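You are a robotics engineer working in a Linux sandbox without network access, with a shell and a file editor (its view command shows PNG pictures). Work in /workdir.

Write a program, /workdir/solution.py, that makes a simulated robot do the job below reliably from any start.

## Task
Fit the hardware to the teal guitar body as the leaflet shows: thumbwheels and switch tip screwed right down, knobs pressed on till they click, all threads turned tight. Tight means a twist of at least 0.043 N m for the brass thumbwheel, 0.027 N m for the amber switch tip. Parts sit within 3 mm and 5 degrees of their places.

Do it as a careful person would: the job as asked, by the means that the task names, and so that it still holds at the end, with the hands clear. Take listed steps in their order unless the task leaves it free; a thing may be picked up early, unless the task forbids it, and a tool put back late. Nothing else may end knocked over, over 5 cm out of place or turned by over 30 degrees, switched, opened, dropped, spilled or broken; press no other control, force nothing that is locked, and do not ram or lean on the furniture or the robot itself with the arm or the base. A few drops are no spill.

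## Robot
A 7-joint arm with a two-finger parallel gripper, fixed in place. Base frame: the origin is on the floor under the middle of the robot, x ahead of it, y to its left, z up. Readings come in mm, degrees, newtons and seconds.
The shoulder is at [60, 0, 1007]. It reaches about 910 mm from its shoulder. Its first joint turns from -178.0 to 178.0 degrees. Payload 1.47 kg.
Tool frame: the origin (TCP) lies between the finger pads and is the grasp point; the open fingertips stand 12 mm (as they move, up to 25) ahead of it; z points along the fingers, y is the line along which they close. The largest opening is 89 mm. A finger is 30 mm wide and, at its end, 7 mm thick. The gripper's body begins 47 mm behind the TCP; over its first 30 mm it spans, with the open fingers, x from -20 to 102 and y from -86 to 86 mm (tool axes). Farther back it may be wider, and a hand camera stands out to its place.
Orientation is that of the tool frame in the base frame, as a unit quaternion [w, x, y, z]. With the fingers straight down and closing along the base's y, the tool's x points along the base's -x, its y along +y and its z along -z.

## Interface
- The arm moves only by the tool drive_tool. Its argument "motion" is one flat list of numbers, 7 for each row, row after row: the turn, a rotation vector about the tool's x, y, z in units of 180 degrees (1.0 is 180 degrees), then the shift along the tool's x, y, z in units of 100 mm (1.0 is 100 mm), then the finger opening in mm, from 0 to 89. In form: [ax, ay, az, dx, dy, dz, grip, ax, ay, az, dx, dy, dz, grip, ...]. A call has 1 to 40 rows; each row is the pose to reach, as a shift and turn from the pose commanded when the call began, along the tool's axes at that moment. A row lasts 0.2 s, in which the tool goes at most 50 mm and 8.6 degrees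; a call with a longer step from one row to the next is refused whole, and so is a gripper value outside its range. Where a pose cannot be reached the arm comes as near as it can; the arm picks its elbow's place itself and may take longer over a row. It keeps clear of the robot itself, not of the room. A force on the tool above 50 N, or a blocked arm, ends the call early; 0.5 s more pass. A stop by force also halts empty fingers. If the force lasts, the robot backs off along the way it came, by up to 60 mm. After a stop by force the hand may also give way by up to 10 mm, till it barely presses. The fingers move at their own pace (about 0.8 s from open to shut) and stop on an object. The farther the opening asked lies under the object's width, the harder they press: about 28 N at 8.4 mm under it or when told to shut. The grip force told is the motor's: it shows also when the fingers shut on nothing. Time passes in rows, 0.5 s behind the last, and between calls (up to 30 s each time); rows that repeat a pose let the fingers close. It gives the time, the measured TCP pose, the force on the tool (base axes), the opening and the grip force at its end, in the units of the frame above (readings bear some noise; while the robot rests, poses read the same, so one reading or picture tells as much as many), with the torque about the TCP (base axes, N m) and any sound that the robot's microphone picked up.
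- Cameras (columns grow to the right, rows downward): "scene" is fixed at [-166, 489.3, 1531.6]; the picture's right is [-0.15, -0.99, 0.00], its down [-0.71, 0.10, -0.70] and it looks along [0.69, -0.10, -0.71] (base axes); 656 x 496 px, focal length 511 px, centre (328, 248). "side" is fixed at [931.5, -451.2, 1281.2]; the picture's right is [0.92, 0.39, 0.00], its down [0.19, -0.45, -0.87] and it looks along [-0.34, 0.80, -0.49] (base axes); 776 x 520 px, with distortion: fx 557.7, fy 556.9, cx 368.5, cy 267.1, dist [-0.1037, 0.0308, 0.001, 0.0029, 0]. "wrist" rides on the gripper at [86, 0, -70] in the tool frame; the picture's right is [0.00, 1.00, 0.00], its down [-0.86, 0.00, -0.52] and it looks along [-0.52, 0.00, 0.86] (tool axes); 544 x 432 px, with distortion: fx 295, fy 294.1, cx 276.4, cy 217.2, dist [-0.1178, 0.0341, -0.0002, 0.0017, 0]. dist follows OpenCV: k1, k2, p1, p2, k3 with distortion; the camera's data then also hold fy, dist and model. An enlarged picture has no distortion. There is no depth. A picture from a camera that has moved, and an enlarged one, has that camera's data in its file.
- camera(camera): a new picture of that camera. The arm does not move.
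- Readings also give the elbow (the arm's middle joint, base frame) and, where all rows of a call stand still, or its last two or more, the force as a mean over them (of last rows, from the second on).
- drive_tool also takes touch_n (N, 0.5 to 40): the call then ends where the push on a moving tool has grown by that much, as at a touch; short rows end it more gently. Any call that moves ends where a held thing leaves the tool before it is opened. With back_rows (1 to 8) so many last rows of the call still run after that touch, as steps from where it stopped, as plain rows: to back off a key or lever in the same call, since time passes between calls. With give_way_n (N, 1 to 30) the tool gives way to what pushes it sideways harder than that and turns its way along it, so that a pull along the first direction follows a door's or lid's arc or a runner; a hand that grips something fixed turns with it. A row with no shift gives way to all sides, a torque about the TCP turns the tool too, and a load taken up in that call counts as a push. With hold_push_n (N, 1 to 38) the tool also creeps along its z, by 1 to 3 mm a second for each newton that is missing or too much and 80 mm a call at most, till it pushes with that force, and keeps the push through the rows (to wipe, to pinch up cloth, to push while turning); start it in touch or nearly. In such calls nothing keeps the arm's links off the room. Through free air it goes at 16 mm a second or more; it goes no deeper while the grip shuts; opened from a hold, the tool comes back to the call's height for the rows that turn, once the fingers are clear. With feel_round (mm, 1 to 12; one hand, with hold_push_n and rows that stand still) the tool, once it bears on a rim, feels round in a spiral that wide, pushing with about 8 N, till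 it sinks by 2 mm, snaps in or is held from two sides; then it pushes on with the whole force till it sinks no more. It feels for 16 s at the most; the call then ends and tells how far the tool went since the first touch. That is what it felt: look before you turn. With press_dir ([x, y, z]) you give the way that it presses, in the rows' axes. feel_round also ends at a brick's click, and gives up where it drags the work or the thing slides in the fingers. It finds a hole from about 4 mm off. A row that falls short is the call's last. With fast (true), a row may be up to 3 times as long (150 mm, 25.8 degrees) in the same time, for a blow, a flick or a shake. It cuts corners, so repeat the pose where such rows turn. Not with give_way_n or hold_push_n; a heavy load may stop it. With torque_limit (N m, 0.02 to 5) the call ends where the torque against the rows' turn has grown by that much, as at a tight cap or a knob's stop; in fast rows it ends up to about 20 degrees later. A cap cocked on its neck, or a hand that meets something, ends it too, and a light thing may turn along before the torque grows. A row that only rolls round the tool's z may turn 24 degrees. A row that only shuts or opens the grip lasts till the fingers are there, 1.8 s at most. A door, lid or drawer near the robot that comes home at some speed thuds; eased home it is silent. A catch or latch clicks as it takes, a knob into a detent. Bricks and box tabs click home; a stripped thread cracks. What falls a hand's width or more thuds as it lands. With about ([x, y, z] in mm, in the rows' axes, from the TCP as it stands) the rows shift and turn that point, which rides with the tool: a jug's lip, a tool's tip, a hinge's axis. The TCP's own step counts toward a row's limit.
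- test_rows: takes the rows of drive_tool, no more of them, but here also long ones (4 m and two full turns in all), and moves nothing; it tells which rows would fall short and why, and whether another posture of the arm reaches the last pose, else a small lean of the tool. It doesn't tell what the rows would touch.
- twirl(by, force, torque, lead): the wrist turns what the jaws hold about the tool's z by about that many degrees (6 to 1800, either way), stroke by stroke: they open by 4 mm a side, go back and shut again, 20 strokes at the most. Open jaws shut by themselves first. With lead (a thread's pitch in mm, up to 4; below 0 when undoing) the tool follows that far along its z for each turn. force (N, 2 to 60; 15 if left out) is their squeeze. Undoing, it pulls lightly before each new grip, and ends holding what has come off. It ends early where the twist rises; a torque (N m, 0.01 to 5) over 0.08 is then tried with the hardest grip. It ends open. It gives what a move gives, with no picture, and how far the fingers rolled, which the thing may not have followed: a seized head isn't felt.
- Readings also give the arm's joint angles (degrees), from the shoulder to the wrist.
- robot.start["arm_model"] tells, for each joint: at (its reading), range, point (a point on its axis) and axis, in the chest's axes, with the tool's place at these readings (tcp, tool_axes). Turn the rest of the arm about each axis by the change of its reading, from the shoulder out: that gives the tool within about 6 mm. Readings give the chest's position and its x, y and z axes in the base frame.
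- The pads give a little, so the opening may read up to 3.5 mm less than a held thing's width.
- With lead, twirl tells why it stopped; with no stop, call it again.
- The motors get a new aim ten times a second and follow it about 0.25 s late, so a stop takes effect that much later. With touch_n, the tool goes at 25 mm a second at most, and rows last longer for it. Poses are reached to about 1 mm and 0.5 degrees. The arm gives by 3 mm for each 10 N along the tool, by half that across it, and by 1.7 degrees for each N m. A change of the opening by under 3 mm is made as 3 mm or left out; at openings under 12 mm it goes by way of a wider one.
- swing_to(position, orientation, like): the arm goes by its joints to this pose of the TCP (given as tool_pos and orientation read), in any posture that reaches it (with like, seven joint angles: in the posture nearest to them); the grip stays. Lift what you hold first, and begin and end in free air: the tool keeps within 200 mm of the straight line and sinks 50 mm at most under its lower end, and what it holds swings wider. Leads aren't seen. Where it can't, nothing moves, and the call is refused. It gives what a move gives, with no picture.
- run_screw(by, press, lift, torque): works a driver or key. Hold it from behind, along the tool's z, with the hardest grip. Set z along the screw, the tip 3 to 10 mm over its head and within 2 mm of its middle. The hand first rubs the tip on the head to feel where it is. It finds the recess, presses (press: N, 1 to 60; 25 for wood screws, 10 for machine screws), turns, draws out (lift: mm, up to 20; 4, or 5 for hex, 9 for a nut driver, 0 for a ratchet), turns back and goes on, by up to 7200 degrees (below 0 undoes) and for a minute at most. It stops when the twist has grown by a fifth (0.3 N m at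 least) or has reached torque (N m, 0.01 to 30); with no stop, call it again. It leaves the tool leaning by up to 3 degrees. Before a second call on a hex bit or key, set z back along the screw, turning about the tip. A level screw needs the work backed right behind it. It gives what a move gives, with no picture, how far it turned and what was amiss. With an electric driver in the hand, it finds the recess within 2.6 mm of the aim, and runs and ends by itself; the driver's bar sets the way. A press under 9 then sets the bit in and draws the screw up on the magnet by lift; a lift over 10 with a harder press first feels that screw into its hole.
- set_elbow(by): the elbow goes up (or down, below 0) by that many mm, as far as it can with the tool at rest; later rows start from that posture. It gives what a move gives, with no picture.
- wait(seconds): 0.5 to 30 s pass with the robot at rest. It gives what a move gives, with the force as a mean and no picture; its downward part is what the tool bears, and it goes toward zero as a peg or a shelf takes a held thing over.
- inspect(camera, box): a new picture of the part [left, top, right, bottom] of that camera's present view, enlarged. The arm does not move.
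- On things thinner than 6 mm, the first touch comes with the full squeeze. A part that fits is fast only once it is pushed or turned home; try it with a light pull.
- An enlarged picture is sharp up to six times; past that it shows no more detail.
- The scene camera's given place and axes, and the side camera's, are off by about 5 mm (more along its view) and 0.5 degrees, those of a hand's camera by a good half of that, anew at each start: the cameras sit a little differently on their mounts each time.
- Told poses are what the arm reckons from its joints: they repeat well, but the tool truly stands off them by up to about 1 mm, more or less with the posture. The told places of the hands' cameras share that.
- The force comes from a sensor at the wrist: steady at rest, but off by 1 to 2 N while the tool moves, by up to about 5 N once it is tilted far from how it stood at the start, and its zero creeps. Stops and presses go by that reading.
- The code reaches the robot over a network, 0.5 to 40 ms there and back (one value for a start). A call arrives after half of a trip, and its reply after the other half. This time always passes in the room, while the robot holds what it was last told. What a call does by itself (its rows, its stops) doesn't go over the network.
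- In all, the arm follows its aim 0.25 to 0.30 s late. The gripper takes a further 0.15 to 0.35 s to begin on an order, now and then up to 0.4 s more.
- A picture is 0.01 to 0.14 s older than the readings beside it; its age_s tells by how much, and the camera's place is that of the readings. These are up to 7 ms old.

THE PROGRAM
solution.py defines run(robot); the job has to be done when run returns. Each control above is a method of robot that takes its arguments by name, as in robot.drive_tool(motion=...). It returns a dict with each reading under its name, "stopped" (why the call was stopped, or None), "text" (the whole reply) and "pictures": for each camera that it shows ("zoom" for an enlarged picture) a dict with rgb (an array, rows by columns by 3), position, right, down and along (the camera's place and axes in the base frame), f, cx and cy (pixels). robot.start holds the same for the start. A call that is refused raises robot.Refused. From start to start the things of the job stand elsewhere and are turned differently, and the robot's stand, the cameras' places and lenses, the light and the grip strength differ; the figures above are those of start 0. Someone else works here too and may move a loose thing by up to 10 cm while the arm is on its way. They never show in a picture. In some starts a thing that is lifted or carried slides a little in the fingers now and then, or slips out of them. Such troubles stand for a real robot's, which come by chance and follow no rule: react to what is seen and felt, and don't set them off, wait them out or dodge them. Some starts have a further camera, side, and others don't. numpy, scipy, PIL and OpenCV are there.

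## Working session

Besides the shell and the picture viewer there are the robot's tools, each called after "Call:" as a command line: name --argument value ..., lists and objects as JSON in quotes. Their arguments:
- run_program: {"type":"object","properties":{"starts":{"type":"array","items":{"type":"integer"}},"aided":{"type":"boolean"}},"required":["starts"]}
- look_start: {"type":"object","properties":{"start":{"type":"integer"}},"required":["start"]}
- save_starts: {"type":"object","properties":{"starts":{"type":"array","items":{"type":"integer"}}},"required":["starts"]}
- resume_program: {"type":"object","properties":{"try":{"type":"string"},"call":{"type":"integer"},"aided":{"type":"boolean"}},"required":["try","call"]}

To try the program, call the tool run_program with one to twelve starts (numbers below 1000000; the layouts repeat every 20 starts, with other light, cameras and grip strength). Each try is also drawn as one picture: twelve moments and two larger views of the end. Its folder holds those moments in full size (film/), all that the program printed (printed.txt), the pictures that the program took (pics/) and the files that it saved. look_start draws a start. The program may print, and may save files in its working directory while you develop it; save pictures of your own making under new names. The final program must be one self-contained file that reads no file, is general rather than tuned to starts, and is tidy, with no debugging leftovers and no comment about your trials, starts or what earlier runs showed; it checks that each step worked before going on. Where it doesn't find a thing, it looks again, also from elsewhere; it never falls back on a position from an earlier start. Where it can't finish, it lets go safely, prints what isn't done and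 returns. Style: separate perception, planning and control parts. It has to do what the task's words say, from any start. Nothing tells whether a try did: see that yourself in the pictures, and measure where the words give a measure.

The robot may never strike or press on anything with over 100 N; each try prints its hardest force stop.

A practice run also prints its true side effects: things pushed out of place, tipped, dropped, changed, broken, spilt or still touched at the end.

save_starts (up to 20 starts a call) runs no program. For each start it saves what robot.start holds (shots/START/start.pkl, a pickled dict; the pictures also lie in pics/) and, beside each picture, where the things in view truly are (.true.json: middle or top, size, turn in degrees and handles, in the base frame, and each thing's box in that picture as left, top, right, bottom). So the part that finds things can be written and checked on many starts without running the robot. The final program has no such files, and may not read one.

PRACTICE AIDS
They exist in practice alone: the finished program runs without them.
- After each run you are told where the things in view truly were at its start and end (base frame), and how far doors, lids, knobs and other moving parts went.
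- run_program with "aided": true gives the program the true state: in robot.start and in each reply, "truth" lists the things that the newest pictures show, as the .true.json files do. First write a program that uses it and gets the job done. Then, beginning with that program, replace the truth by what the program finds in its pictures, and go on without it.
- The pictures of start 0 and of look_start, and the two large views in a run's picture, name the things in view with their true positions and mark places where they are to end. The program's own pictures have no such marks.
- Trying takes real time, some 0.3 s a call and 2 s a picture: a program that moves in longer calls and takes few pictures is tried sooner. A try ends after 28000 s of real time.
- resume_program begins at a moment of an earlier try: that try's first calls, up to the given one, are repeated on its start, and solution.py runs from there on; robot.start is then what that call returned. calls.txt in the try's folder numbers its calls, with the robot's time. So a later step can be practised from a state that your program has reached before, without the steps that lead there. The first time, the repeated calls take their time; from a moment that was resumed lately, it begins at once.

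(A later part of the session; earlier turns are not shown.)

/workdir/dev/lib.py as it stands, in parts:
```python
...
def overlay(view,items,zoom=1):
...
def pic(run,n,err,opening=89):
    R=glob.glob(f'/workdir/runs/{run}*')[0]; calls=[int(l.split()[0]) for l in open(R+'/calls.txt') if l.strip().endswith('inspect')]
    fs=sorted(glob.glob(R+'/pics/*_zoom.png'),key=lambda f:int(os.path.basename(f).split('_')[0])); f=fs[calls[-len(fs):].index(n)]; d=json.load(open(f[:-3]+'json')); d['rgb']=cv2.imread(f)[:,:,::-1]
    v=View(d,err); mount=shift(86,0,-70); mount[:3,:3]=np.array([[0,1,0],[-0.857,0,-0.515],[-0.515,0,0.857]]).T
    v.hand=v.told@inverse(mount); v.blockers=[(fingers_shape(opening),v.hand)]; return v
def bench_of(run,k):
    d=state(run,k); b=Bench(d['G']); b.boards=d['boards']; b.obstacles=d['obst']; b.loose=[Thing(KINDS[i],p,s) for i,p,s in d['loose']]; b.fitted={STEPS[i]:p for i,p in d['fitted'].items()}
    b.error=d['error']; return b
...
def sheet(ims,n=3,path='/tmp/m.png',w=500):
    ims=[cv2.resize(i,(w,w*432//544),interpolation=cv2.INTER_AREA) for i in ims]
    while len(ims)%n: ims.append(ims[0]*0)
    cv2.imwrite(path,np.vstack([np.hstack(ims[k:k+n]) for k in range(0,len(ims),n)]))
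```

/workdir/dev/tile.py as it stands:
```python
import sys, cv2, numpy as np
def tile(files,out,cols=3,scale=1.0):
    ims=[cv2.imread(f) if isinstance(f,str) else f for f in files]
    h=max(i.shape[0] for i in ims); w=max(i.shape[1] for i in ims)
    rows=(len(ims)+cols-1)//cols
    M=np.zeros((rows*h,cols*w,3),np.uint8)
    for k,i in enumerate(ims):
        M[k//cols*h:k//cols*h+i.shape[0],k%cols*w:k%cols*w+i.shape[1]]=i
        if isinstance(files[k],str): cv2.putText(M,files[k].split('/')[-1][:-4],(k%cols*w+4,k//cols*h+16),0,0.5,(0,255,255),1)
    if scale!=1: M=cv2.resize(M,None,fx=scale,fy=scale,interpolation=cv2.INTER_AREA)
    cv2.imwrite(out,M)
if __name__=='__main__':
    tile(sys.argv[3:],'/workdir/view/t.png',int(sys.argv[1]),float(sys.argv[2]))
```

```bash
cd /workdir && cat src/a_geometry.py | sed -n 1,500p
```

```text
"""Fits the hardware to the guitar body in the order of the leaflet.

Lengths are in mm, angles in degrees, and poses are 4 x 4 matrices in the base
frame. The file has five parts: geometry, perception, planning, control, the job.
"""
import copy
import itertools
from contextlib import suppress
from dataclasses import dataclass, replace
from functools import cached_property, lru_cache

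import cv2
import numpy as np
from scipy.ndimage import gaussian_filter1d
from scipy.spatial import ConvexHull
from scipy.spatial.transform import Rotation


# =============================================================================
# Geometry: poses, and the shapes of the guitar, its hardware and the hand
# =============================================================================

def shift(x=0.0, y=0.0, z=0.0):
    pose = np.eye(4)
    pose[:3, 3] = x, y, z
    return pose


def turn(x=0.0, y=0.0, z=0.0):
    """The pose that turns by this rotation vector."""
    pose = np.eye(4)
    pose[:3, :3] = Rotation.from_rotvec([x, y, z], degrees=True).as_matrix()
    return pose


def step_pose(step):
    """The pose for six numbers: a shift, then a rotation vector."""
    return shift(*step[:3]) @ turn(*step[3:])


def pose_step(pose):
    return np.r_[pose[:3, 3], Rotation.from_matrix(pose[:3, :3]).as_rotvec(degrees=True)]


def inverse(pose):
    back = np.eye(4)
    back[:3, :3] = pose[:3, :3].T
    back[:3, 3] = -pose[:3, :3].T @ pose[:3, 3]
    return back


def raised(pose, height):
    return shift(z=height) @ pose


def apply(pose, points):
    return np.asarray(points, float) @ pose[:3, :3].T + pose[:3, 3]


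def turn_between(start, end):
    """The angle by which one pose is turned against the other."""
    return float(np.linalg.norm(pose_step(inverse(start) @ end)[3:]))


def unit(vectors):
    return vectors / (np.linalg.norm(vectors, axis=-1, keepdims=True) + 1e-12)


def wrap(angle, period=360.0):
    return (angle + period / 2) % period - period / 2


def heading(vector):
    return float(np.degrees(np.arctan2(vector[1], vector[0])))


def tilt(pose):
    """The angle between the pose's z axis and straight up."""
    return float(np.degrees(np.arccos(np.clip(pose[2, 2], -1, 1))))


def upright(pose, level=None):
    """The pose without its tilt, and at this level."""
    return shift(*pose[:2, 3], pose[2, 3] if level is None else level) @ turn(z=heading(pose[:3, 0]))


def box_corners(*ranges):
    return np.array(list(itertools.product(*ranges)), float)


def surface_points(ranges, spacing):
    axes = [np.linspace(a, b, int(abs(b - a) / spacing) + 2) for a, b in ranges]
    points = box_corners(*axes)
    return points[np.any([np.isin(points[:, k], ranges[k]) for k in range(3)], axis=0)]


def circle_points(radius, z, centre=(0, 0), count=48):
    angle = np.linspace(0, 2 * np.pi, count, endpoint=False)
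    return np.c_[centre[0] + radius * np.cos(angle), centre[1] + radius * np.sin(angle),
                 np.full(count, float(z))]


def rectangle_points(half_x, half_y, z, centre=(0, 0)):
    signs = np.array([(-1, -1), (1, -1), (1, 1), (-1, 1)])
    return np.c_[signs * (half_x, half_y) + centre, np.full(4, float(z))]


def turned_points(profile, centre=(0, 0)):
    """Points of the solid that a profile of (radius, z) pairs sweeps about z."""
    return np.vstack([circle_points(radius, z, centre, 40) for radius, z in profile])


def resample(corners, spacing, least=12):
    """Evenly spaced points of a closed polygon, with its direction at each."""
    sides = np.roll(corners, -1, axis=0) - corners
    lengths = np.linalg.norm(sides, axis=1)
    ends = np.cumsum(lengths)
    count = max(least, int(ends[-1] / spacing))
    along = (np.arange(count) + 0.5) * ends[-1] / count
    side = np.searchsorted(ends, along)
    directions = unit(sides[side])
    return corners[side] + directions * (along - ends[side] + lengths[side])[:, None], directions


class Solid:
    """The convex hull of some points."""

    def __init__(self, points):
        hull = ConvexHull(points)
        self.points = hull.points[hull.vertices]
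        self.planes = np.unique(np.round(hull.equations, 5), axis=0)
        self.centre = (self.points.min(0) + self.points.max(0)) / 2
        self.radius = np.linalg.norm(self.points - self.centre, axis=1).max()

    def contains(self, points):
        return (points @ self.planes[:, :3].T + self.planes[:, 3]).max(1) < 0.1

    def silhouette(self, eye, spacing):
        along = unit(self.centre - eye)
        across = unit(np.cross(along, np.eye(3)[np.argmin(abs(along))]))
        rays = self.points - eye
        flat = np.c_[rays @ across, rays @ np.cross(along, across)] / (rays @ along)[:, None]
        order = cv2.convexHull((flat * 1000).astype(np.float32), returnPoints=False)
        return resample(self.points[order.ravel()], spacing)

    def hides(self, points, eye, margin):
        """Which points the solid, grown by the margin, hides from the eye."""
        rays = eye - points
        miss = np.linalg.norm(np.cross(self.centre - points, unit(rays)), axis=1)
        hidden = miss < self.radius + 2 * abs(margin)
        if hidden.any():
            height = points[hidden] @ self.planes[:, :3].T + self.planes[:, 3] - margin
            slope = rays[hidden] @ self.planes[:, :3].T
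            cross = -height / np.where(abs(slope) < 1e-9, 1e-9, slope)
            enter = np.where(slope <= -1e-9, cross, 0).max(1).clip(0)
            hidden[hidden] = enter < np.where(slope > -1e-9, cross, 1).min(1).clip(None, 1)
        return hidden


class Shape:
    """A rigid thing as it shows in pictures: creases, and solids with silhouettes."""

    def __init__(self, creases=(), rounded=(), solids=(), spacing=1.5):
        samples = [resample(np.asarray(crease, float), spacing) for crease in creases]
        self.points = np.vstack([s[0] for s in samples] + [np.zeros((0, 3))])
        self.directions = np.vstack([s[1] for s in samples] + [np.zeros((0, 3))])
        self.rounded = [Solid(points) for points in rounded]
        self.solids = self.rounded + [Solid(points) for points in solids]
        self.spacing = spacing
        points = np.vstack([self.points] + [solid.points for solid in self.solids])
        self.low, self.high = points.min(0), points.max(0)
        self.middle = (self.low + self.high) / 2

    def hides(self, points, eye, margin):
        hidden = np.zeros(len(points), bool)
        for solid in self.solids:
            hidden |= solid.hides(points, eye, margin)
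        return hidden

    def bounds(self, margin=0.0):
        """The corners of the box round the shape."""
        return box_corners(*zip(self.low - margin, self.high + margin))

    @cached_property
    def shell(self):
        """Points all over the box round the shape."""
        return surface_points(list(zip(self.low, self.high)), 3)

    @cached_property
    def underside(self):
        """Points spread over the face on which the shape stands."""
        points = box_corners(*[np.linspace(-half, half, int(half) + 1) for half in self.high[:2] - 0.1], (2,))
        return points[np.any([solid.contains(points) for solid in self.solids], axis=0)] * (1, 1, 0)

    @cached_property
    def core(self):
        """Points well inside the solids."""
        return np.vstack([(s.centre + share * (s.points - s.centre))[::1 + len(s.points) // 16]
                          for s in self.solids if s.radius > 8 for share in (0.2, 0.4, 0.55, 0.7)])

    def contour(self, eye):
        """The edge points seen from the eye, and the edges' directions there."""
        outlines = [solid.silhouette(eye, self.spacing) for solid in self.rounded]
        points = np.vstack([self.points] + [o[0] for o in outlines])
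        directions = np.vstack([self.directions] + [o[1] for o in outlines])
        seen = ~self.hides(points, eye, -0.15)
        return points[seen], directions[seen]


class Assembly:
    """Shapes that are fixed to one another, each with its pose."""

    def __init__(self, members):
        self.members = members

    def contour(self, eye):
        contours = []
        for member in self.members:
            shape, pose = member
            points, directions = shape.contour(apply(inverse(pose), eye))
            points, directions = apply(pose, points), directions @ pose[:3, :3].T
            seen = ~hidden_by([other for other in self.members if other is not member], points, eye)
            contours.append((points[seen], directions[seen]))
        return tuple(map(np.vstack, zip(*contours)))


def hidden_by(blockers, points, eye):
    """Which points lie behind any of the shapes, each given with its pose."""
    hidden = np.zeros(len(points), bool)
    for shape, pose in blockers:
        back = inverse(pose)
        hidden[~hidden] = shape.hides(apply(back, points[~hidden]), apply(back, eye), 0.7)
    return hidden


def box_creases(half_x, half_y, height):
    return [rectangle_points(half_x, half_y, z) for z in (0, height)]


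def bar_shape(half_x, half_y, height, holes, hole_radius, studs=()):
    creases = box_creases(half_x, half_y, height)
    creases += [circle_points(hole_radius, height, (0, y)) for y in holes]
    block = box_corners((-half_x, half_x), (-half_y, half_y), (0, height))
    return Shape(creases, rounded=studs, solids=[block])


def pickup_shape():
    ball = 2 * unit(box_corners(*[np.linspace(-1, 1, 6)] * 3))
    cover = (box_corners((-17, 17), (-33, 33), (2, 24))[:, None] + ball).reshape(-1, 3)
    poles = [circle_points(2.4, 26.3, (x, y)) for x in (-9, 9) for y in range(-25, 26, 10)]
    return Shape(poles, rounded=[cover])


def ring_shape():
    walls = [box_corners((s * 19.75, s * 23.5), (-46, 46), (0, 7.4)) for s in (-1, 1)]
    walls += [box_corners((-23.5, 23.5), (s * 35.75, s * 46), (0, 7.4)) for s in (-1, 1)]
    return Shape(box_creases(23.4, 45.9, 7.4) + box_creases(19.75, 35.75, 7.4), solids=walls)


# The guitar's frame lies on its top, in the middle of the bridge pickup's cavity,
# with x toward the neck.
USUAL_TABLE = 740.0
BODY_HEIGHT = 42.0
BOARD_HEIGHT = 8.0
CAVITIES = ((0, 0), (85, 0))
NECK_POCKET = rectangle_points(30, 27, -16, (155, 0))
BRIDGE_POSTS = ((-52, 37), (-52, -37))
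TAIL_STUDS = ((-102, 41), (-102, -41))
POT_SHAFTS = ((-80, -105), (-130, -105))
SWITCH_POST = (-30, -105)
FLANK = [(-200, 0), (-199, 30), (-195, 62), (-188, 89), (-174, 115), (-151, 140), (-120, 158),
         (-90, 162), (-60, 159), (-30, 150), (2, 136), (34, 115), (47, 111), (61, 111),
         (76, 113), (138, 134), (155, 136)]
HORNS = [(184, 133), (214, 122), (227, 105), (221, 94), (188, 80), (166, 58), (166, 46),
         (184, 29), (184, -29), (164, -52), (170, -78), (186, -94), (190, -104), (186, -119),
         (170, -133)]
OUTLINE = np.array([(x, y, 0) for x, y in FLANK + HORNS] + [(x, -y, 0) for x, y in FLANK[:0:-1]],
                   float)


def guitar_shape():
    creases, rounded, solids = [], [], []
    for centre in CAVITIES:
        creases += [rectangle_points(19.85, 35.85, -1.2, centre), rectangle_points(17.7, 33.7, -12, centre)]
        rims = [rectangle_points(19.85 + out, 35.85 + out, z, centre)
                for out, z in ((0, -16), (0, -1.2), (1.2, 0), (9, 0))]
        solids += [np.vstack([rim[[k - 1, k]] for rim in rims]) for k in range(4)]
    for centre in BRIDGE_POSTS:
        creases.append(circle_points(5, 4, centre))
        rounded.append(turned_points([(2, 4), (2, 23), (0.6, 24)], centre))
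    for centre in TAIL_STUDS:
        creases += [circle_points(r, z, centre) for r, z in ((7, 3), (3.45, 19.4), (2, 21))]
        solids.append(turned_points([(3.45, 3), (3.45, 19.4), (2, 21)], centre))
    for centre in POT_SHAFTS:
        creases += [circle_points(r, z, centre) for r, z in ((4.5, 2.8), (3, 15.9), (2, 17))]
        solids.append(turned_points([(3, 3), (3, 15.9), (2, 17)], centre))
    creases += [circle_points(r, z, SWITCH_POST) for r, z in ((4.5, 2.8), (3, 8), (1, 18))]
    rounded.append(turned_points([(2, 8), (2, 16.7), (1, 18)], SWITCH_POST))
    solids.append(turned_points([(3, 3), (3, 8)], SWITCH_POST))
    return Shape(creases, rounded, solids)


LEAFLET_ZONE = box_corners((-170, 280), (215, 400), (0, 240))
LEAFLET_FOOT = box_corners((-170, 280), (190, 400), (-BODY_HEIGHT,))
TABLE_ZONE = rectangle_points(800, 400, -BODY_HEIGHT, (0, 185))
GUITAR = guitar_shape()
GUITAR_TOP = Shape([OUTLINE] + [rectangle_points(20.4, 36.4, 0, c) for c in CAVITIES], spacing=5.0)
BOARD = Shape([rectangle_points(80, 120, BOARD_HEIGHT)], spacing=5.0)


@dataclass(frozen=True)
class Hold:
    """Two parallel faces by which the fingers can take a part."""
    width: float            # from one face to the other
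    length: float
    heights: tuple          # from where to where the faces reach over the part's underside
    lengthwise: bool = False    # the fingers close along the part's y, not along its x
    offset: float = 0.0     # from the part's middle, along the line of closing
    cost: float = 0.0

    @property
    def levels(self):
        return np.arange(self.heights[0] + 0.25, self.heights[1], 0.5)


@dataclass(frozen=True, eq=False)
class Kind:
    """A kind of part. Its frame lies in the middle of its underside, with y along its length."""
    name: str
    colour: str
    shape: Shape
    holds: tuple
    entry: float            # how high over the guitar's top it meets its posts or its rim,
    rest: float             # how high it comes to rest when it is put on,
    home: float             # and how high it ends
    round: bool = False
    rack: tuple = ()        # the peg or the rails on which it may be laid out
    twist: float = 0.0      # the twist in N m at which its thread is tight
    clicks: bool = False
    chamfer: float = 0.0    # where its faces differ only by a chamfer round the hole's lower end: its radius

    @property
    def spins(self):
        """The turns about its z axis that leave the part as it is."""
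        return [turn(z=angle) for angle in range(0, 360, 15 if self.round else 180)]

    @property
    def rack_height(self):
        return -self.rack[0][:, 2].min()

    @property
    def rolls(self):
        return self.round and self.shape.high[2] > self.shape.high[0]

    @property
    def least_score(self):
        """How much of its outline has to show; less where its colour gives it away."""
        return 0.4 if self.colour == 'black' else 0.52

    def is_lying(self, pose):
        return self.round and abs(tilt(pose) - 90) < 45

    def flipped(self, pose):
        """The pose after the part has been turned upside down on the spot."""
        return pose @ shift(z=self.shape.high[2]) @ turn(x=180)


def pickup_kind(name, colour):
    holds = Hold(38, 66, (2, 24)), Hold(70, 34, (2, 24), lengthwise=True, cost=0.6)
    return Kind(name, colour, pickup_shape(), holds, entry=0, rest=-12, home=-12)


BLACK_PICKUP = pickup_kind('black pickup', 'black')
GOLD_PICKUP = pickup_kind('gold pickup', 'gold')
RING = Kind('pickup ring', 'grey', ring_shape(),
            (Hold(47, 92, (0, 7.4)), Hold(10.2, 24, (0, 7.4), True, offset=40.85, cost=2.0)),
            entry=14.5, rest=0, home=0)
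BRIDGE = Kind('bridge', 'grey',
              bar_shape(6.9, 43.9, 10.7, (-37, 37), 2.8,
                        [box_corners((-2, 2), (y - 3.8, y + 3.8), (10.7, 14.2))
                         for y in 10.4 * (np.arange(6) - 2.5)]),
              (Hold(14, 88, (0, 10.7)),), entry=24, rest=9, home=9)
TAILPIECE = Kind('tailpiece', 'grey', bar_shape(8.9, 50.9, 12.9, (-41, 41), 4.3),
                 (Hold(18, 102, (0, 12.9)),), entry=21, rest=3, home=3)
PLATE = Kind('control plate', 'grey', bar_shape(16, 70, 3, (-50, 0, 50), 5.25),
             (Hold(32, 140, (0, 3)),), entry=18, rest=0, home=0,
             rack=tuple(box_corners((-23, 23), (y - 4, y + 4), (-8, 0)) for y in (-27, 27)))
WHEEL = Kind('thumbwheel', 'gold',
             Shape([circle_points(radius, z) for radius in (10, 2.2) for z in (0, 5)],
                   [turned_points([(10, 0), (10, 5)])], spacing=1.0),
             (Hold(20, 2, (0, 5)),), entry=24, rest=7, home=4, round=True, twist=0.043, chamfer=2.6,
             rack=(turned_points([(4, -7), (2, 5)]),))
TIP = Kind('switch tip', 'amber',
           Shape([circle_points(2.9, 0)],
                 [turned_points([(6.2, 0), (6.2, 14.9), (4.8, 17), (3.1, 18.4), (0.1, 19)])], spacing=0.7),
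           (Hold(12.4, 2, (0, 14)),), entry=18, rest=10.5, home=8, round=True, twist=0.027)
KNOB = Kind('knob', 'black',
            Shape([circle_points(9.45, 15.7)],
                  [turned_points([(9.8, 0), (9.85, 7.5), (9.45, 15.7), (7.6, 17), (5, 18), (0.1, 19.1)])],
                  spacing=1.0),
            (Hold(19.8, 2, (0, 14)),), entry=17, rest=5.5, home=3.5, round=True, clicks=True)
UNFASTENED = RING, BLACK_PICKUP, GOLD_PICKUP, BRIDGE, TAILPIECE
KINDS = PLATE, *UNFASTENED, WHEEL, KNOB, TIP


@dataclass(frozen=True)
class Step:
    """A step of the leaflet: a part, and its place in the guitar's frame."""
    kind: Kind
    place: tuple
    yaw: float = 0.0
    around: 'Step' = None   # the part that this one goes round

    def seat(self, height):
        return shift(*self.place, height) @ turn(z=self.yaw)


PICKUP_STEPS = Step(BLACK_PICKUP, CAVITIES[0]), Step(GOLD_PICKUP, CAVITIES[1])
STEPS = [*(Step(WHEEL, post) for post in BRIDGE_POSTS), *PICKUP_STEPS,
         *(Step(RING, step.place, around=step) for step in PICKUP_STEPS),
         Step(BRIDGE, (BRIDGE_POSTS[0][0], 0)), Step(TAILPIECE, (TAIL_STUDS[0][0], 0)),
         Step(PLATE, POT_SHAFTS[0], 90), Step(TIP, SWITCH_POST),
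         *(Step(KNOB, shaft) for shaft in POT_SHAFTS)]


def fingertip_reach(opening):
    """How far the fingertips stand ahead of the TCP; they swing on 55 mm links."""
    return float(np.sqrt(55 ** 2 - (opening / 2 - 9) ** 2) - 30)


HAND_BODY = [((-38, 38), (-52, 52), (-300, -47)), ((60, 104), (-22, 22), (-100, -55))]


def finger_blocks(opening):
    """The fingers as boxes in the tool frame: pads, backs and links."""
    tip, half = fingertip_reach(opening), opening / 2
    return [block for s in (-1, 1) for block in (
        ((-15, 15), (s * half, s * (half + 7)), (tip - 42, tip)),
        ((-8, 8), (s * half, s * (half + 13)), (tip - 42, tip - 7)),
        ((-15, 15), (s * half, s * (half + 42)), (-90, tip - 40)))]


@lru_cache(maxsize=None)
def fingers_shape(opening):
    return Shape(solids=[box_corners(*block) for block in finger_blocks(opening)])


@lru_cache(maxsize=None)
def hand_points(opening):
    """Points all over the hand, closest together at the fingertips."""
    blocks = zip(finger_blocks(opening) + HAND_BODY, (4, 4, 12) * 2 + (20, 12))
    return np.vstack([surface_points(block, spacing) for block, spacing in blocks])


def fingertip_soles(opening):
    """The end faces of the two fingers, a little proud."""
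    end, half = fingertip_reach(opening) - 0.5, opening / 2
    return [box_corners((-15, 15), (s * (half + 1), s * (half + 7)), (end,)) for s in (-1, 1)]


def fingertips_shape(opening):
    """The ends of the fingers' plates and pads; they serve to calibrate the hand's camera."""
    def slab(half_x, ys, end):
        arc = [(half_x - 3 + 3 * np.cos(a), end - 3 + 3 * np.sin(a))
               for a in np.radians([0, 30, 60, 90])]
        return [(s * x, y, z) for x, z in arc + [(half_x, end - 17)] for y in ys for s in (-1, 1)]

    tip, half = fingertip_reach(opening), opening / 2
    finger = np.array(slab(15.2, (half + 2.1, half + 7.05), tip)
                      + slab(14.35, (half, half + 2.1), tip - 1.1))
    return Shape(rounded=[finger, finger * (1, -1, 1)], spacing=0.5)


class Relief:
    """How high things stand on the table, on a millimetre grid."""
    CORNER, SIZE = np.array([-500, -1000]), (2000, 1700)

    def __init__(self, table):
        self.heights = np.full(self.SIZE, table, np.float32)
        self.grown = {0: self.heights}

    def paint(self, outline, height):
        cv2.fillPoly(self.heights, [np.int32(np.round(outline[:, :2] - self.CORNER))], float(height))

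    def add(self, solids):
        """Stands convex things on it, each given by its points."""
        for points in sorted(solids, key=lambda points: points[:, 2].max()):
            self.paint(cv2.convexHull(np.float32(points[:, :2]))[:, 0], points[:, 2].max())

    def under(self, points, margin=0):
        """The greatest height within the margin of each point."""
        if margin not in self.grown:
            disc = cv2.getStructuringElement(cv2.MORPH_ELLIPSE, (2 * margin + 1,) * 2)
            self.grown[margin] = cv2.dilate(self.heights, disc)
        columns, rows = np.int32(np.round(points[:, :2] - self.CORNER)).T
        return self.grown[margin][rows.clip(0, self.SIZE[0] - 1), columns.clip(0, self.SIZE[1] - 1)]

    def clearance(self, points, margin):
        return float((points[:, 2] - self.under(points, margin)).min())
```

```bash
cd /workdir && dev/L 031_start73 245 275 170 | grep -v -E '^round' | head -70; cat dev/lib.py; sed -n 1,380p src/b_perception.py
```

```text
[247] drive 11r g30.0 t444.5 p[534.0,316.3,825.8] F[0.0,0.0,0.1] T0.0 w30.0/0.2
measured tailp(-308.1,121.6,-27.6 t0 s0.96)
plan w18 f3.0 c0.9 o30/30 p0/0 r-54/17 at [535.09 315.75 775.98]
[249] drive 4r g30.0 t446.1 p[534.0,316.3,825.8] F[0.0,0.0,0.1] T0.0 w30.0/0.0
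[250] drive 14r g30.0 touch_n=4 t449.4 p[534.4,316.1,775.7] F[-0.2,0.0,0.2] T0.0 w30.0/0.0
[251] drive 3r g12.0 t451.6 p[534.5,316.1,775.8] F[-0.2,-0.1,0.3] T0.0 w18.0/23.1
  T 252 tailpi 535,316,761 y-2 t0
[252] drive 4r g12.0 t452.9 p[534.5,316.3,782.0] F[0.1,0.2,-0.7] T0.0 w18.0/22.9
  T 253 tailpi 534,316,770 y-2 t0
[253] drive 5r g12.0 t454.5 p[534.2,316.3,791.5] F[-0.1,0.0,-0.7] T0.0 w18.0/23.2
  T 254 tailpi 492,214,749 y-89 t90 | tip 410,247,754 y-110 t88
[254] drive 15r g12.0 t456.6 p[462.8,179.4,822.3] F[0.2,0.0,0.3] T-0.01 w12.0/0.1 ['stopped in row 8: the held thing left the tool']
!!! Trying again: the part slipped out of the fingers. @ 254

===== tailpiece (-102, 0)
[255] drive 3r g30.0 t458.2 p[462.7,179.3,822.3] F[-0.2,0.2,0.2] T0.0 w30.0/0.0
[256] drive 5r g30.0 t459.7 p[462.9,178.9,872.6] F[0.0,0.0,0.2] T0.0 w30.0/0.0
[257] drive 8r g89.0 t462.8 p[461.1,175.5,922.0] F[0.0,0.0,0.1] T0.0 w88.8/0.1
seek tailp(-203.6,79.1,-22.0 t22 s1.00) None
seek tailp(-203.6,70.3,-22.0 t22 s1.00) None
seek tailp(-203.7,91.8,-22.0 t22 s1.00) None
seek tailp(-203.6,61.5,-22.0 t22 s1.00) None
seek tailp(-203.7,103.5,-22.0 t22 s1.00) None
seek tailp(-221.2,80.0,-22.0 t0 s1.00) None
seek tailp(-203.6,52.7,-22.0 t22 s1.00) None
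seek tailp(-221.2,71.2,-22.0 t0 s1.00) None
[259] drive 13r g89.0 t476.6 p[405.2,190.0,910.8] F[0.3,-0.3,0.1] T0.02 w88.8/0.1
seek tailp(-198.5,39.4,6.0 t22 s1.00) None
seek tailp(-188.3,66.1,6.0 t22 s1.00) None
seek tailp(-188.3,78.4,6.0 t22 s1.00) None
seek tailp(-195.6,50.6,18.0 t22 s1.00) None
seek tailp(-205.0,81.6,-34.0 t22 s1.00) None
seek tailp(-204.0,73.4,-34.0 t22 s1.00) None
seek tailp(-204.0,89.8,-34.0 t22 s1.00) None
seek tailp(-205.0,65.3,-34.0 t22 s1.00) None
seek tailp(-204.0,99.0,-34.0 t22 s1.00) None
seek tailp(-203.9,57.1,-34.0 t22 s1.00) None
seek tailp(-204.1,108.2,-34.0 t22 s1.00) None
seek tailp(-222.4,80.6,-34.0 t0 s1.00) None
[261] set_e by=300 t488.1 p[405.1,190.0,911.1] F[0.3,-0.3,-0.1] T0.02 w88.8/0.0 ['out of reach, approached as far as the arm can: row 1']
[262] drive 12r g89.0 t491.1 p[371.1,114.4,923.1] F[0.1,0.0,0.0] T0.0 w88.8/0.1
seek tailp(-195.0,-186.7,-34.0 t22 s1.00) None
seek tailp(-183.8,-180.5,-34.0 t17 s1.00) None
seek tailp(-204.2,-186.7,-34.0 t22 s1.00) None
seek tailp(-177.6,-186.6,-34.0 t22 s1.00) None
seek tailp(-171.5,-180.5,-34.0 t17 s1.00) None
seek tailp(-195.0,-203.1,-34.0 t22 s1.00) None
seek tailp(-213.4,-186.7,-34.0 t22 s1.00) None
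seek tailp(-186.8,-202.0,-34.0 t22 s1.00) None
[264] set_e by=300 t501.2 p[371.0,114.4,922.9] F[0.0,0.0,0.0] T-0.01 w88.8/0.0 ['out of reach, approached as far as the arm can: row 1']
[265] drive 10r g89.0 t503.8 p[466.9,320.6,921.7] F[-0.1,-0.2,-0.1] T0.0 w88.8/0.1
seek tailp(-207.8,79.7,-34.0 t22 s1.00) None
seek tailp(-205.7,88.9,-34.0 t22 s1.00) None
seek tailp(-205.8,98.1,-34.0 t22 s1.00) None
seek tailp(-205.7,71.5,-34.0 t22 s1.00) None
seek tailp(-207.7,63.3,-34.0 t22 s1.00) None
seek tailp(-205.8,107.3,-34.0 t22 s1.00) None
seek tailp(-197.5,81.7,-34.0 t22 s1.00) None
seek tailp(-197.6,90.9,-34.0 t22 s1.00) None
[267] drive 6r g89.0 t511.4 p[357.5,319.3,921.4] F[0.1,0.1,-0.1] T0.0 w88.8/0.0
seek tailp(-401.5,-186.7,-34.0 t22 s1.00) None
seek tailp(-384.3,-180.5,-22.0 t22 s1.00) None
seek tailp(-407.7,-181.5,-22.0 t22 s1.00) None
seek tailp(-417.8,-186.8,-34.0 t22 s1.00) None
seek tailp(-423.4,-181.6,-22.0 t22 s1.00) None
seek tailp(-370.6,-180.5,-22.0 t22 s1.00) None
seek tailp(-339.3,-180.4,-22.0 t22 s1.00) None
seek tailp(-360.6,-186.6,-34.0 t22 s1.00) None
[269] drive 7r g89.0 t519.7 p[282.6,254.8,921.1] F[0.0,0.4,0.0] T-0.02 w88.8/0.1
seek tailp(-329.9,-196.9,-34.0 t22 s1.00) None
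import glob, pickle, sys, json, time, os
sys.path.insert(0,'/workdir/dev')
for f in sorted(glob.glob('/workdir/src/[a-z]_*.py')): exec(compile(open(f).read(),f,'exec'))
from tile import tile
np.set_printoptions(suppress=True,precision=2,linewidth=160)
log=lambda *a:None; show=lambda *a:None
def load(run,name): return pickle.load(open(glob.glob(f'/workdir/runs/{run}*/{name}.pkl')[0],'rb'))
def overlay(view,items,zoom=1):
    im=view.image[:,:,::-1].astype(np.uint8).copy()
    if zoom!=1: im=cv2.resize(im,None,fx=zoom,fy=zoom,interpolation=cv2.INTER_CUBIC)
    for shape,pose in items:
        m=visible_edges(shape,pose,view)
        if m is None: continue
        m=match_edges(m,0.5)
        ok=m.found&(abs(m.misfit(pose))<0.5+0.2*m.scale)
        for u,o in zip((view.project(apply(pose,m.points))+.5)*zoom-.5,ok):
            cv2.circle(im,(int(u[0]*16),int(u[1]*16)),12,(255,0,255) if o else (255,255,0),-1,cv2.LINE_AA,4)
    return im
def view(d,err=None,hand=True):
    v=View(d,err)
    if hand: v.blockers=[(fingers_shape(d.get('opening',89)),d['hand'])]
    return v
def survey(s): return pickle.load(open(sorted(glob.glob(f'/workdir/runs/*_start{s}/survey.pkl'))[-1],'rb'))
def state(run,k): return pickle.load(open(glob.glob(f'/workdir/runs/{run}*/state{k}.pkl')[0],'rb'))
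def pic(run,n,err,opening=89):
    R=glob.glob(f'/workdir/runs/{run}*')[0]; calls=[int(l.split()[0]) for l in open(R+'/calls.txt') if l.strip().endswith('inspect')]
    fs=sorted(glob.glob(R+'/pics/*_zoom.png'),key=lambda f:int(os.path.basename(f).split('_')[0])); f=fs[calls[-len(fs):].index(n)]; d=json.load(open(f[:-3]+'json')); d['rgb']=cv2.imread(f)[:,:,::-1]
    v=View(d,err); mount=shift(86,0,-70); mount[:3,:3]=np.array([[0,1,0],[-0.857,0,-0.515],[-0.515,0,0.857]]).T
    v.hand=v.told@inverse(mount); v.blockers=[(fingers_shape(opening),v.hand)]; return v
def bench_of(run,k):
    d=state(run,k); b=Bench(d['G']); b.boards=d['boards']; b.obstacles=d['obst']; b.loose=[Thing(KINDS[i],p,s) for i,p,s in d['loose']]; b.fitted={STEPS[i]:p for i,p in d['fitted'].items()}
    b.error=d['error']; return b
def desc(b,t):
    if not t: return t
    m=apply(inverse(b.guitar),t.middle); return f"{t.kind.name}({m[0]:.1f},{m[1]:.1f},{m[2]:.1f} t{tilt(t.pose):.0f} s{t.score:.2f})"
def sheet(ims,n=3,path='/tmp/m.png',w=500):
    ims=[cv2.resize(i,(w,w*432//544),interpolation=cv2.INTER_AREA) for i in ims]
    while len(ims)%n: ims.append(ims[0]*0)
    cv2.imwrite(path,np.vstack([np.hstack(ims[k:k+n]) for k in range(0,len(ims),n)]))


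# =============================================================================
# Perception
# =============================================================================

def edge_field(image, faint):
    """For each pixel, the doubled direction of its colour edge; near zero where there is none."""
    smooth = cv2.GaussianBlur(image, (0, 0), 0.8)
    across, down = (cv2.Sobel(smooth, cv2.CV_32F, *order, scale=1 / 8) for order in ((1, 0), (0, 1)))
    xx, yy, xy = (across * across).sum(2), (down * down).sum(2), (across * down).sum(2)
    return np.dstack([xx - yy, 2 * xy]) / (xx + yy + (2.5 * faint) ** 2)[:, :, None]


def doubled(normals):
    return np.c_[normals[:, 0] ** 2 - normals[:, 1] ** 2, 2 * normals[:, 0] * normals[:, 1]]


def sample(image, pixels):
    pixels = pixels.astype(np.float32)
    return cv2.remap(image, pixels[..., 0], pixels[..., 1], cv2.INTER_LINEAR, borderMode=cv2.BORDER_REPLICATE)


class View:
    """An enlarged (so undistorted) picture and the camera that took it."""

    def __init__(self, picture, mount_error=None, blockers=()):
        self.image = np.asarray(picture['rgb'], np.float32)
        self.size = np.array(self.image.shape[1::-1])
        self.focal = float(picture['f'])
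        self.centre = np.array([picture['cx'], picture['cy']]) - 0.5
        axes = np.array([picture['right'], picture['down'], picture['along']], float).T
        self.told = shift(*picture['position'])
        self.told[:3, :3] = Rotation.from_matrix(axes).as_matrix()
        self.pose = self.told if mount_error is None else self.told @ mount_error
        self.blockers = list(blockers)
        grain = cv2.Laplacian(self.image[:, :, 1], cv2.CV_32F)
        self.faint = 1.5 + 0.3 * float(np.median(abs(grain)))

    @property
    def eye(self):
        return self.pose[:3, 3]

    def pixels(self, local):
        """Pixels of points that are given in the camera's frame."""
        return self.focal * local[..., :2] / np.maximum(local[..., 2:], 1.0) + self.centre

    def project(self, points):
        return self.pixels(apply(inverse(self.pose), points))

    def holds(self, pixels):
        return ((pixels > 4) & (pixels < self.size - 5)).all(-1)

    def cast(self, pixels, level):
        """Where the rays through the pixels meet a level plane."""
        rays = np.c_[(pixels - self.centre) / self.focal, np.ones(len(pixels))] @ self.pose[:3, :3].T
        return self.eye + rays * ((level - self.eye[2]) / np.minimum(rays[:, 2], -0.3))[:, None]

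    def shows(self, points):
        """Which points lie in the picture, and behind none of its blockers."""
        local = apply(inverse(self.pose), points)
        seen = self.holds(self.pixels(local)) & (local[:, 2] > 20)
        seen[seen] = ~hidden_by(self.blockers, points[seen], self.eye)
        return seen

    def behind(self, blockers):
        """The same view, with more things in the way."""
        view = copy.copy(self)
        view.blockers = self.blockers + list(blockers)
        return view

    def sample(self, pixels):
        return sample(self.image, pixels)

    def rest(self, rims, solids):
        """A picture that is zero along these rims and on these convex solids, else one."""
        rest = np.ones(self.size[::-1], np.uint8)
        cv2.polylines(rest, [np.int32(self.project(rim)) for rim in rims], True, 0)
        for points in solids:
            cv2.fillConvexPoly(rest, cv2.convexHull(np.int32(self.project(points))), 0)
        return cv2.erode(rest, np.ones((9, 9)))

    @cached_property
    def edge_field(self):
        return edge_field(self.image, self.faint)

    def edge_offsets(self, pixels, normals, reach):
        """How far along each normal the likeliest edge lies, and whether there is one."""
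        steps = np.arange(-np.ceil(reach) - 3, np.ceil(reach) + 3.1, 0.5)
        line = pixels[:, None] + steps[:, None] * normals[:, None]
        sideways = (normals[:, ::-1] * (-1, 1))[:, None]
        strips = [self.sample(line + k * sideways) for k in (-1.5, -0.5, 0.5, 1.5)]
        profile = gaussian_filter1d(np.mean(strips, axis=0), 2.0, axis=1, order=1)
        slope = 2 * np.linalg.norm(profile, axis=2)
        askew = gaussian_filter1d(strips[3] - strips[0], 2.0, axis=1)
        aligned = np.linalg.norm(askew, axis=2) / 3 < 0.6 * slope
        peak = np.zeros_like(aligned)
        peak[:, 1:-1] = (slope[:, 1:-1] > slope[:, :-2]) & (slope[:, 1:-1] >= slope[:, 2:])
        peak &= aligned & (abs(steps) <= reach) & (slope > self.faint)
        merit = peak * np.sqrt(slope) * np.exp(-(steps / reach) ** 2)
        rows, best = np.arange(len(pixels)), merit.argmax(1).clip(1, len(steps) - 2)
        before, top, after = (slope[rows, best + k] for k in (-1, 0, 1))
        fine = 0.25 * (before - after) / np.minimum(before - 2 * top + after, -1e-6)
        return steps[best] + fine.clip(-0.25, 0.25), merit.max(1) > 0


@dataclass
class Edges:
    """The edge points of a shape in one view, matched with the picture's edges."""
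    view: View
    points: np.ndarray      # in the shape's frame
    normals: np.ndarray     # in the picture
    targets: np.ndarray     # pixels where the edges were found
    found: np.ndarray
    scale: float            # pixels for a mm
    seen: float             # the share of the contour that the view shows

    def misfit(self, pose):
        pixels = self.view.project(apply(pose, self.points))
        return ((self.targets - pixels) * self.normals).sum(1)

    def score(self, pose):
        """The share of the points that lie on an edge; those of rarer directions count more."""
        bins = np.int32(np.arctan2(*self.normals.T) % np.pi / np.pi * 5.99)
        hits = self.found & (abs(self.misfit(pose)) < 0.5 + 0.2 * self.scale)
        return np.average(hits, weights=(np.bincount(bins)[bins] + len(bins) / 10) ** -0.7)

    def slopes(self, pose):
        """How the edges move with a step of the shape, and with one of the camera."""
        to_camera = inverse(self.view.pose) @ pose
        local = apply(to_camera, self.points)
        depth = local[:, 2:]
        pull = self.view.focal / depth * np.c_[
            self.normals, -(self.normals * local[:, :2] / depth).sum(1)]
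        own = pull @ to_camera[:3, :3]
        return np.c_[own, np.radians(np.cross(self.points, own)),
                     -pull, -np.radians(np.cross(local, pull))]


def visible_edges(shape, pose, view):
    """The shape's edge points that the view shows, each matched with its own pixel."""
    points, directions = shape.contour(apply(inverse(pose), view.eye))
    seen = view.shows(apply(pose, points))
    if seen.sum() < 6:
        return None
    points, directions = points[seen], directions[seen]
    pixels = view.project(apply(pose, points))
    along = unit(view.project(apply(pose, points + 0.1 * directions)) - pixels)
    scale = view.focal / np.median(apply(inverse(view.pose) @ pose, points)[:, 2])
    return Edges(view, points, along[:, ::-1] * (-1, 1), pixels, seen[seen], scale, seen.mean())


def match_edges(edges, reach):
    """Matches each edge point with the likeliest edge within reach."""
    offsets, edges.found = edges.view.edge_offsets(edges.targets, edges.normals,
                                                   max(1.5, reach * edges.scale))
    edges.targets = edges.targets + offsets[:, None] * edges.normals
    return edges


def match_shifted(edges, reach):
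    """Matches the whole contour at once, at the shift in the picture that suits it best."""
    radius = reach * edges.scale
    stride = max(1.0, radius / 12)
    steps = np.arange(-12, 13) * stride
    shifts = np.array([s for s in itertools.product(steps, steps) if np.hypot(*s) <= radius])
    found = sample(cv2.GaussianBlur(edges.view.edge_field, (0, 0), stride), edges.targets + shifts[:, None])
    merit = (found * doubled(edges.normals)).sum((1, 2))
    merit *= 1 - 0.15 * (shifts ** 2).sum(1) / radius ** 2
    edges.targets = edges.targets + shifts[merit.argmax()]
    return edges


@dataclass
class Fit:
    pose: np.ndarray
    score: float    # the share of the visible edge points that lie on an edge
    seen: float     # the share of the edge points that were visible, in the best view


def fit_shape(shape, guess, views, doubt, search=0.0, reaches=(1.5, 1.0, 0.6, 0.4), mount_doubt=None):
    """Moves the shape from the guess till its edges lie on those of the pictures.

    doubt tells how far off the guess may be, for a shift along and a turn about
    each of the shape's axes. With mount_doubt the views' common mount error is
    fitted too, and the views' poses are updated.
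    """
    pose, camera = guess, views[0].pose
    count = 6 if mount_doubt is None else 12
    stiffness = np.r_[doubt, mount_doubt or ()] ** -2.0
    rounds = [(match_shifted, search)] * bool(search) + [(match_edges, reach) for reach in reaches]
    for matcher, reach in rounds:
        visible = [visible_edges(shape, pose, view) for view in views]
        matches = [matcher(edges, reach) for edges in visible if edges]
        if not matches:
            return Fit(guess, 0.0, 0.0)
        for _ in range(4):
            strayed = np.r_[pose_step(inverse(guess) @ pose),
                            pose_step(inverse(camera) @ views[0].pose)][:count]
            normal, pull = np.diag(stiffness), -stiffness * strayed
            for match in matches:
                misfit, slopes = match.misfit(pose), match.slopes(pose)[:, :count]
                spread = max(0.4, reach * match.scale / 3)
                noise = 1.0 + 0.3 * match.scale
                weights = match.found / (1 + (misfit / spread) ** 2) / noise ** 2
                normal += slopes.T @ (slopes * weights[:, None])
                pull += slopes.T @ (misfit * weights)
            step = np.linalg.solve(normal, pull)
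            pose = pose @ step_pose(step[:6])
            if mount_doubt:
                for view in views:
                    view.pose = view.pose @ step_pose(step[6:])
    score = np.average([m.score(pose) for m in matches], weights=[m.seen for m in matches])
    return Fit(pose, float(score), max(m.seen for m in matches))


def refit_each(shape, fit, views):
    """Scores a fit in each view apart, as the arm's postures put them a millimetre out.

    The pose is the one that suits the last view.
    """
    fits = [fit_shape(shape, fit.pose, [view], (1, 1, 0.7, 0.1, 0.1, 0.1), reaches=(1.5, 0.8, 0.5))
            for view in views]
    if not fit.seen:
        return fit
    return Fit(fits[-1].pose, np.average([f.score for f in fits], weights=[f.seen + 1e-6 for f in fits]),
               fit.seen)


def level_grid(low, high, level, cell):
    """The points of a grid on a level plane, in rows along x."""
    xs, ys = (np.arange(low[k], high[k], cell) for k in (0, 1))
    return np.dstack([*np.meshgrid(xs, ys), np.full((len(ys), len(xs)), float(level))])


def on_level(eye, points, level):
    """Where the eye sees the points on a level plane."""
    return eye + (points - eye) * (level - eye[2]) / (points[..., 2:] - eye[2])


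def peaks(merit, count, gap):
    """The indices of the highest points of a map, at least gap cells apart."""
    merit, found = merit.astype(np.float32), []
    while len(found) < count and merit.max() > 0:
        row, column = np.unravel_index(merit.argmax(), merit.shape)
        found.append((row, column))
        cv2.circle(merit, (int(column), int(row)), int(gap), 0, -1)
    return found


def teal_bodies(views, level):
    """Rough poses at which the pictures show a teal patch like the guitar's top."""
    cell, half = 5, 55
    grid = level_grid((-400, -900), (1100, 900), level, cell)
    teal = np.zeros(grid.shape[:2], np.float32)
    for view in views:
        pixels = view.project(grid)
        red, green, blue = np.moveaxis(view.sample(pixels), -1, 0)
        hue = (np.minimum(green, 1.35 * blue) - red) / (green + red + 20)
        teal = np.maximum(teal, view.holds(pixels) * np.clip((hue - 0.02) / 0.08, 0, 1))
    yaws, merits = range(0, 360, 6), []
    for yaw in yaws:
        body = np.zeros((2 * half + 1,) * 2, np.float32)
        cv2.fillPoly(body, [np.int32(apply(turn(z=yaw), OUTLINE)[:, :2] / cell + half + 0.5)], 1)
        border = cv2.dilate(body, np.ones((13, 13))) - body
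        merits.append(cv2.filter2D(teal, -1, (body - border / 2) / body.sum()))
    merits = np.array(merits)
    return [shift(*grid[at]) @ turn(z=yaws[merits[:, at[0], at[1]].argmax()])
            for at in peaks(merits.max(0) - 0.1, 3, 200 / cell)]


class EdgeMap:
    """A view laid onto a level plane, with a map of its edges for each of twelve directions."""
    BORDER = 130

    def __init__(self, view, level, cell, wanted=None):
        """wanted is a picture that is zero where edges do not count."""
        corners = view.cast(box_corners((0, view.size[0]), (0, view.size[1])), level)
        self.view, self.level, self.cell = view, level, cell
        fine = level_grid(corners.min(0), corners.max(0), level, cell / 2)
        pixels = view.project(fine)
        colours = view.sample(pixels)
        counts = view.holds(pixels) * (1 if wanted is None else sample(wanted, pixels))
        edges = edge_field(colours, view.faint) * counts[..., None]
        self.grid = fine[::2, ::2]
        self.colours = cv2.blur(colours, (7, 7))[::2, ::2]
        self.maps = []
        for angle in np.radians(np.arange(12) * 30):
            along = np.clip((edges @ np.float32([np.cos(angle), np.sin(angle)]) - 0.35) / 0.5, 0, 1)
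            spread = cv2.GaussianBlur(cv2.dilate(along, np.ones((3, 3))), (0, 0), 0.8)
            self.maps.append(np.pad(spread[::2, ::2], self.BORDER))

    def covered(self, outlines):
        """Which cells lie within the outlines."""
        cells = np.zeros(self.grid.shape[:2], np.uint8)
        for outline in outlines:
            cv2.fillPoly(cells, [np.int32((outline[:, :2] - self.grid[0, 0, :2]) / self.cell)], 1)
        return cells > 0

    def merit(self, shape, pose, rows, columns, eye):
        """How well the shape's contour lies on edges, with its middle at each of these cells."""
        points, directions = shape.contour(apply(inverse(pose), eye))
        every = max(1, len(points) // 90)
        start, end, middle = (on_level(eye, apply(pose, p[::every]), self.level)
                              for p in (points, points + 0.1 * directions, shape.middle[None]))
        along = end - start
        bins = np.round(np.degrees(np.arctan2(along[:, 0], -along[:, 1])) / 15).astype(int) % 12
        cells = np.round((start - middle)[:, :2] / self.cell).astype(int) + self.BORDER
        total = np.zeros((rows.stop - rows.start, columns.stop - columns.start), np.float32)
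        for (x, y), k in zip(cells, bins):
            total += self.maps[k][rows.start + y:rows.stop + y, columns.start + x:columns.stop + x]
        return total / len(cells)

    def scan(self, shape, poses, count, gap, tiles=1, allowed=True):
        """The places where the shape, in one of these poses shifted sideways, matches best.

        With several tiles, each sees the shape from the camera's own direction.
        """
        merits = np.zeros((len(poses), *self.grid.shape[:2]), np.float32)
        cuts = [np.linspace(0, size, tiles + 1).astype(int) for size in self.grid.shape[:2]]
        for row, column in itertools.product(range(tiles), repeat=2):
            rows, columns = slice(*cuts[0][row:row + 2]), slice(*cuts[1][column:column + 2])
            middle = self.grid[rows, columns].mean((0, 1)) if tiles > 1 else self.view.eye
            eye = self.view.eye - middle * (1, 1, 0)
            for merit, pose in zip(merits, poses):
                merit[rows, columns] = self.merit(shape, pose, rows, columns, eye)
        found = []
        for row, column in peaks(merits.max(0) * allowed - 0.3, count, gap / self.cell):
            pose = poses[merits[:, row, column].argmax()]
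            middle = apply(pose, shape.middle)
            found.append(shift(*on_level(self.view.eye, self.grid[row, column], middle[2]) - middle) @ pose)
        return found


def find_guitar(view, level):
    """The best fit of the guitar's outline and cavities to an overview."""
    poses = [shift(z=level) @ turn(z=yaw) for yaw in range(0, 360, 2)]
    fits = [fit_shape(GUITAR_TOP, pose, [view], (8, 8, 15, 0.1, 0.1, 3), reaches=(8, 5, 3, 2))
            for pose in EdgeMap(view, level, 4.0).scan(GUITAR_TOP, poses, 3, 20)]
    best = max(fits, key=lambda fit: fit.score, default=None)
    return best and Fit(upright(best.pose), best.score, best.seen)


def find_board(views, level):
    """The pose of the board that the views show, or None."""
    poses = [shift(z=level) @ turn(z=yaw) for yaw in range(0, 180, 2)]
    guesses = [guess for view in views
               for guess in EdgeMap(view, level + BOARD_HEIGHT, 3.0).scan(BOARD, poses, 2, 20)]
    fits = [fit_shape(BOARD, guess, views, (5, 5, 1, 0.1, 0.1, 2), reaches=(5, 3, 2, 1))
            for guess in guesses]
    best = max((refit_each(BOARD, fit, views) for fit in fits), key=lambda fit: fit.score, default=None)
    log('board', best and best.score) #dev
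    if not best or best.score < 0.5:
        return None
    return upright(best.pose, level)


def has_colour(colour, rgb):
    """Glare turns gold white, so all that is not black passes for gold."""
    grey = rgb.min(-1) + 7 > 0.47 * rgb.max(-1)
    black = grey & (rgb.max(-1) < 165)
    return {'grey': grey, 'black': black, 'gold': ~black,
            'amber': rgb[..., 2] < 0.36 * rgb[..., 0]}[colour]


def shows_colour(kind, pose, views):
    """Whether the part has its colour in the view where it glares least."""
    points = apply(pose, kind.shape.core)
    shown = [(view, points[view.shows(points)]) for view in views]
    colours = [np.median(view.sample(view.project(seen)[None])[0], axis=0)
               for view, seen in shown if len(seen) > len(points) / 3]
    if kind.colour == 'grey':
        return any(has_colour('grey', rgb) for rgb in colours)
    return bool(colours) and has_colour(kind.colour, min(colours, key=np.sum))


def footprint(shape, pose):
    """The outline of the shape from above."""
    points = np.vstack([solid.points for solid in shape.solids] or [shape.points])
    return cv2.convexHull(np.float32(apply(pose, points)[:, :2]))[:, 0]
```

```bash
cd /workdir/dev && cat > t44.py <<'E'
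from lib import *
b=bench_of('031_start73',7)
ims=[overlay(pic('031_start73',n,b.error),[]) for n in (258,260,266)]
sheet(ims,3,w=544)
E
python3 t44.py
```

```text
(no output)
```

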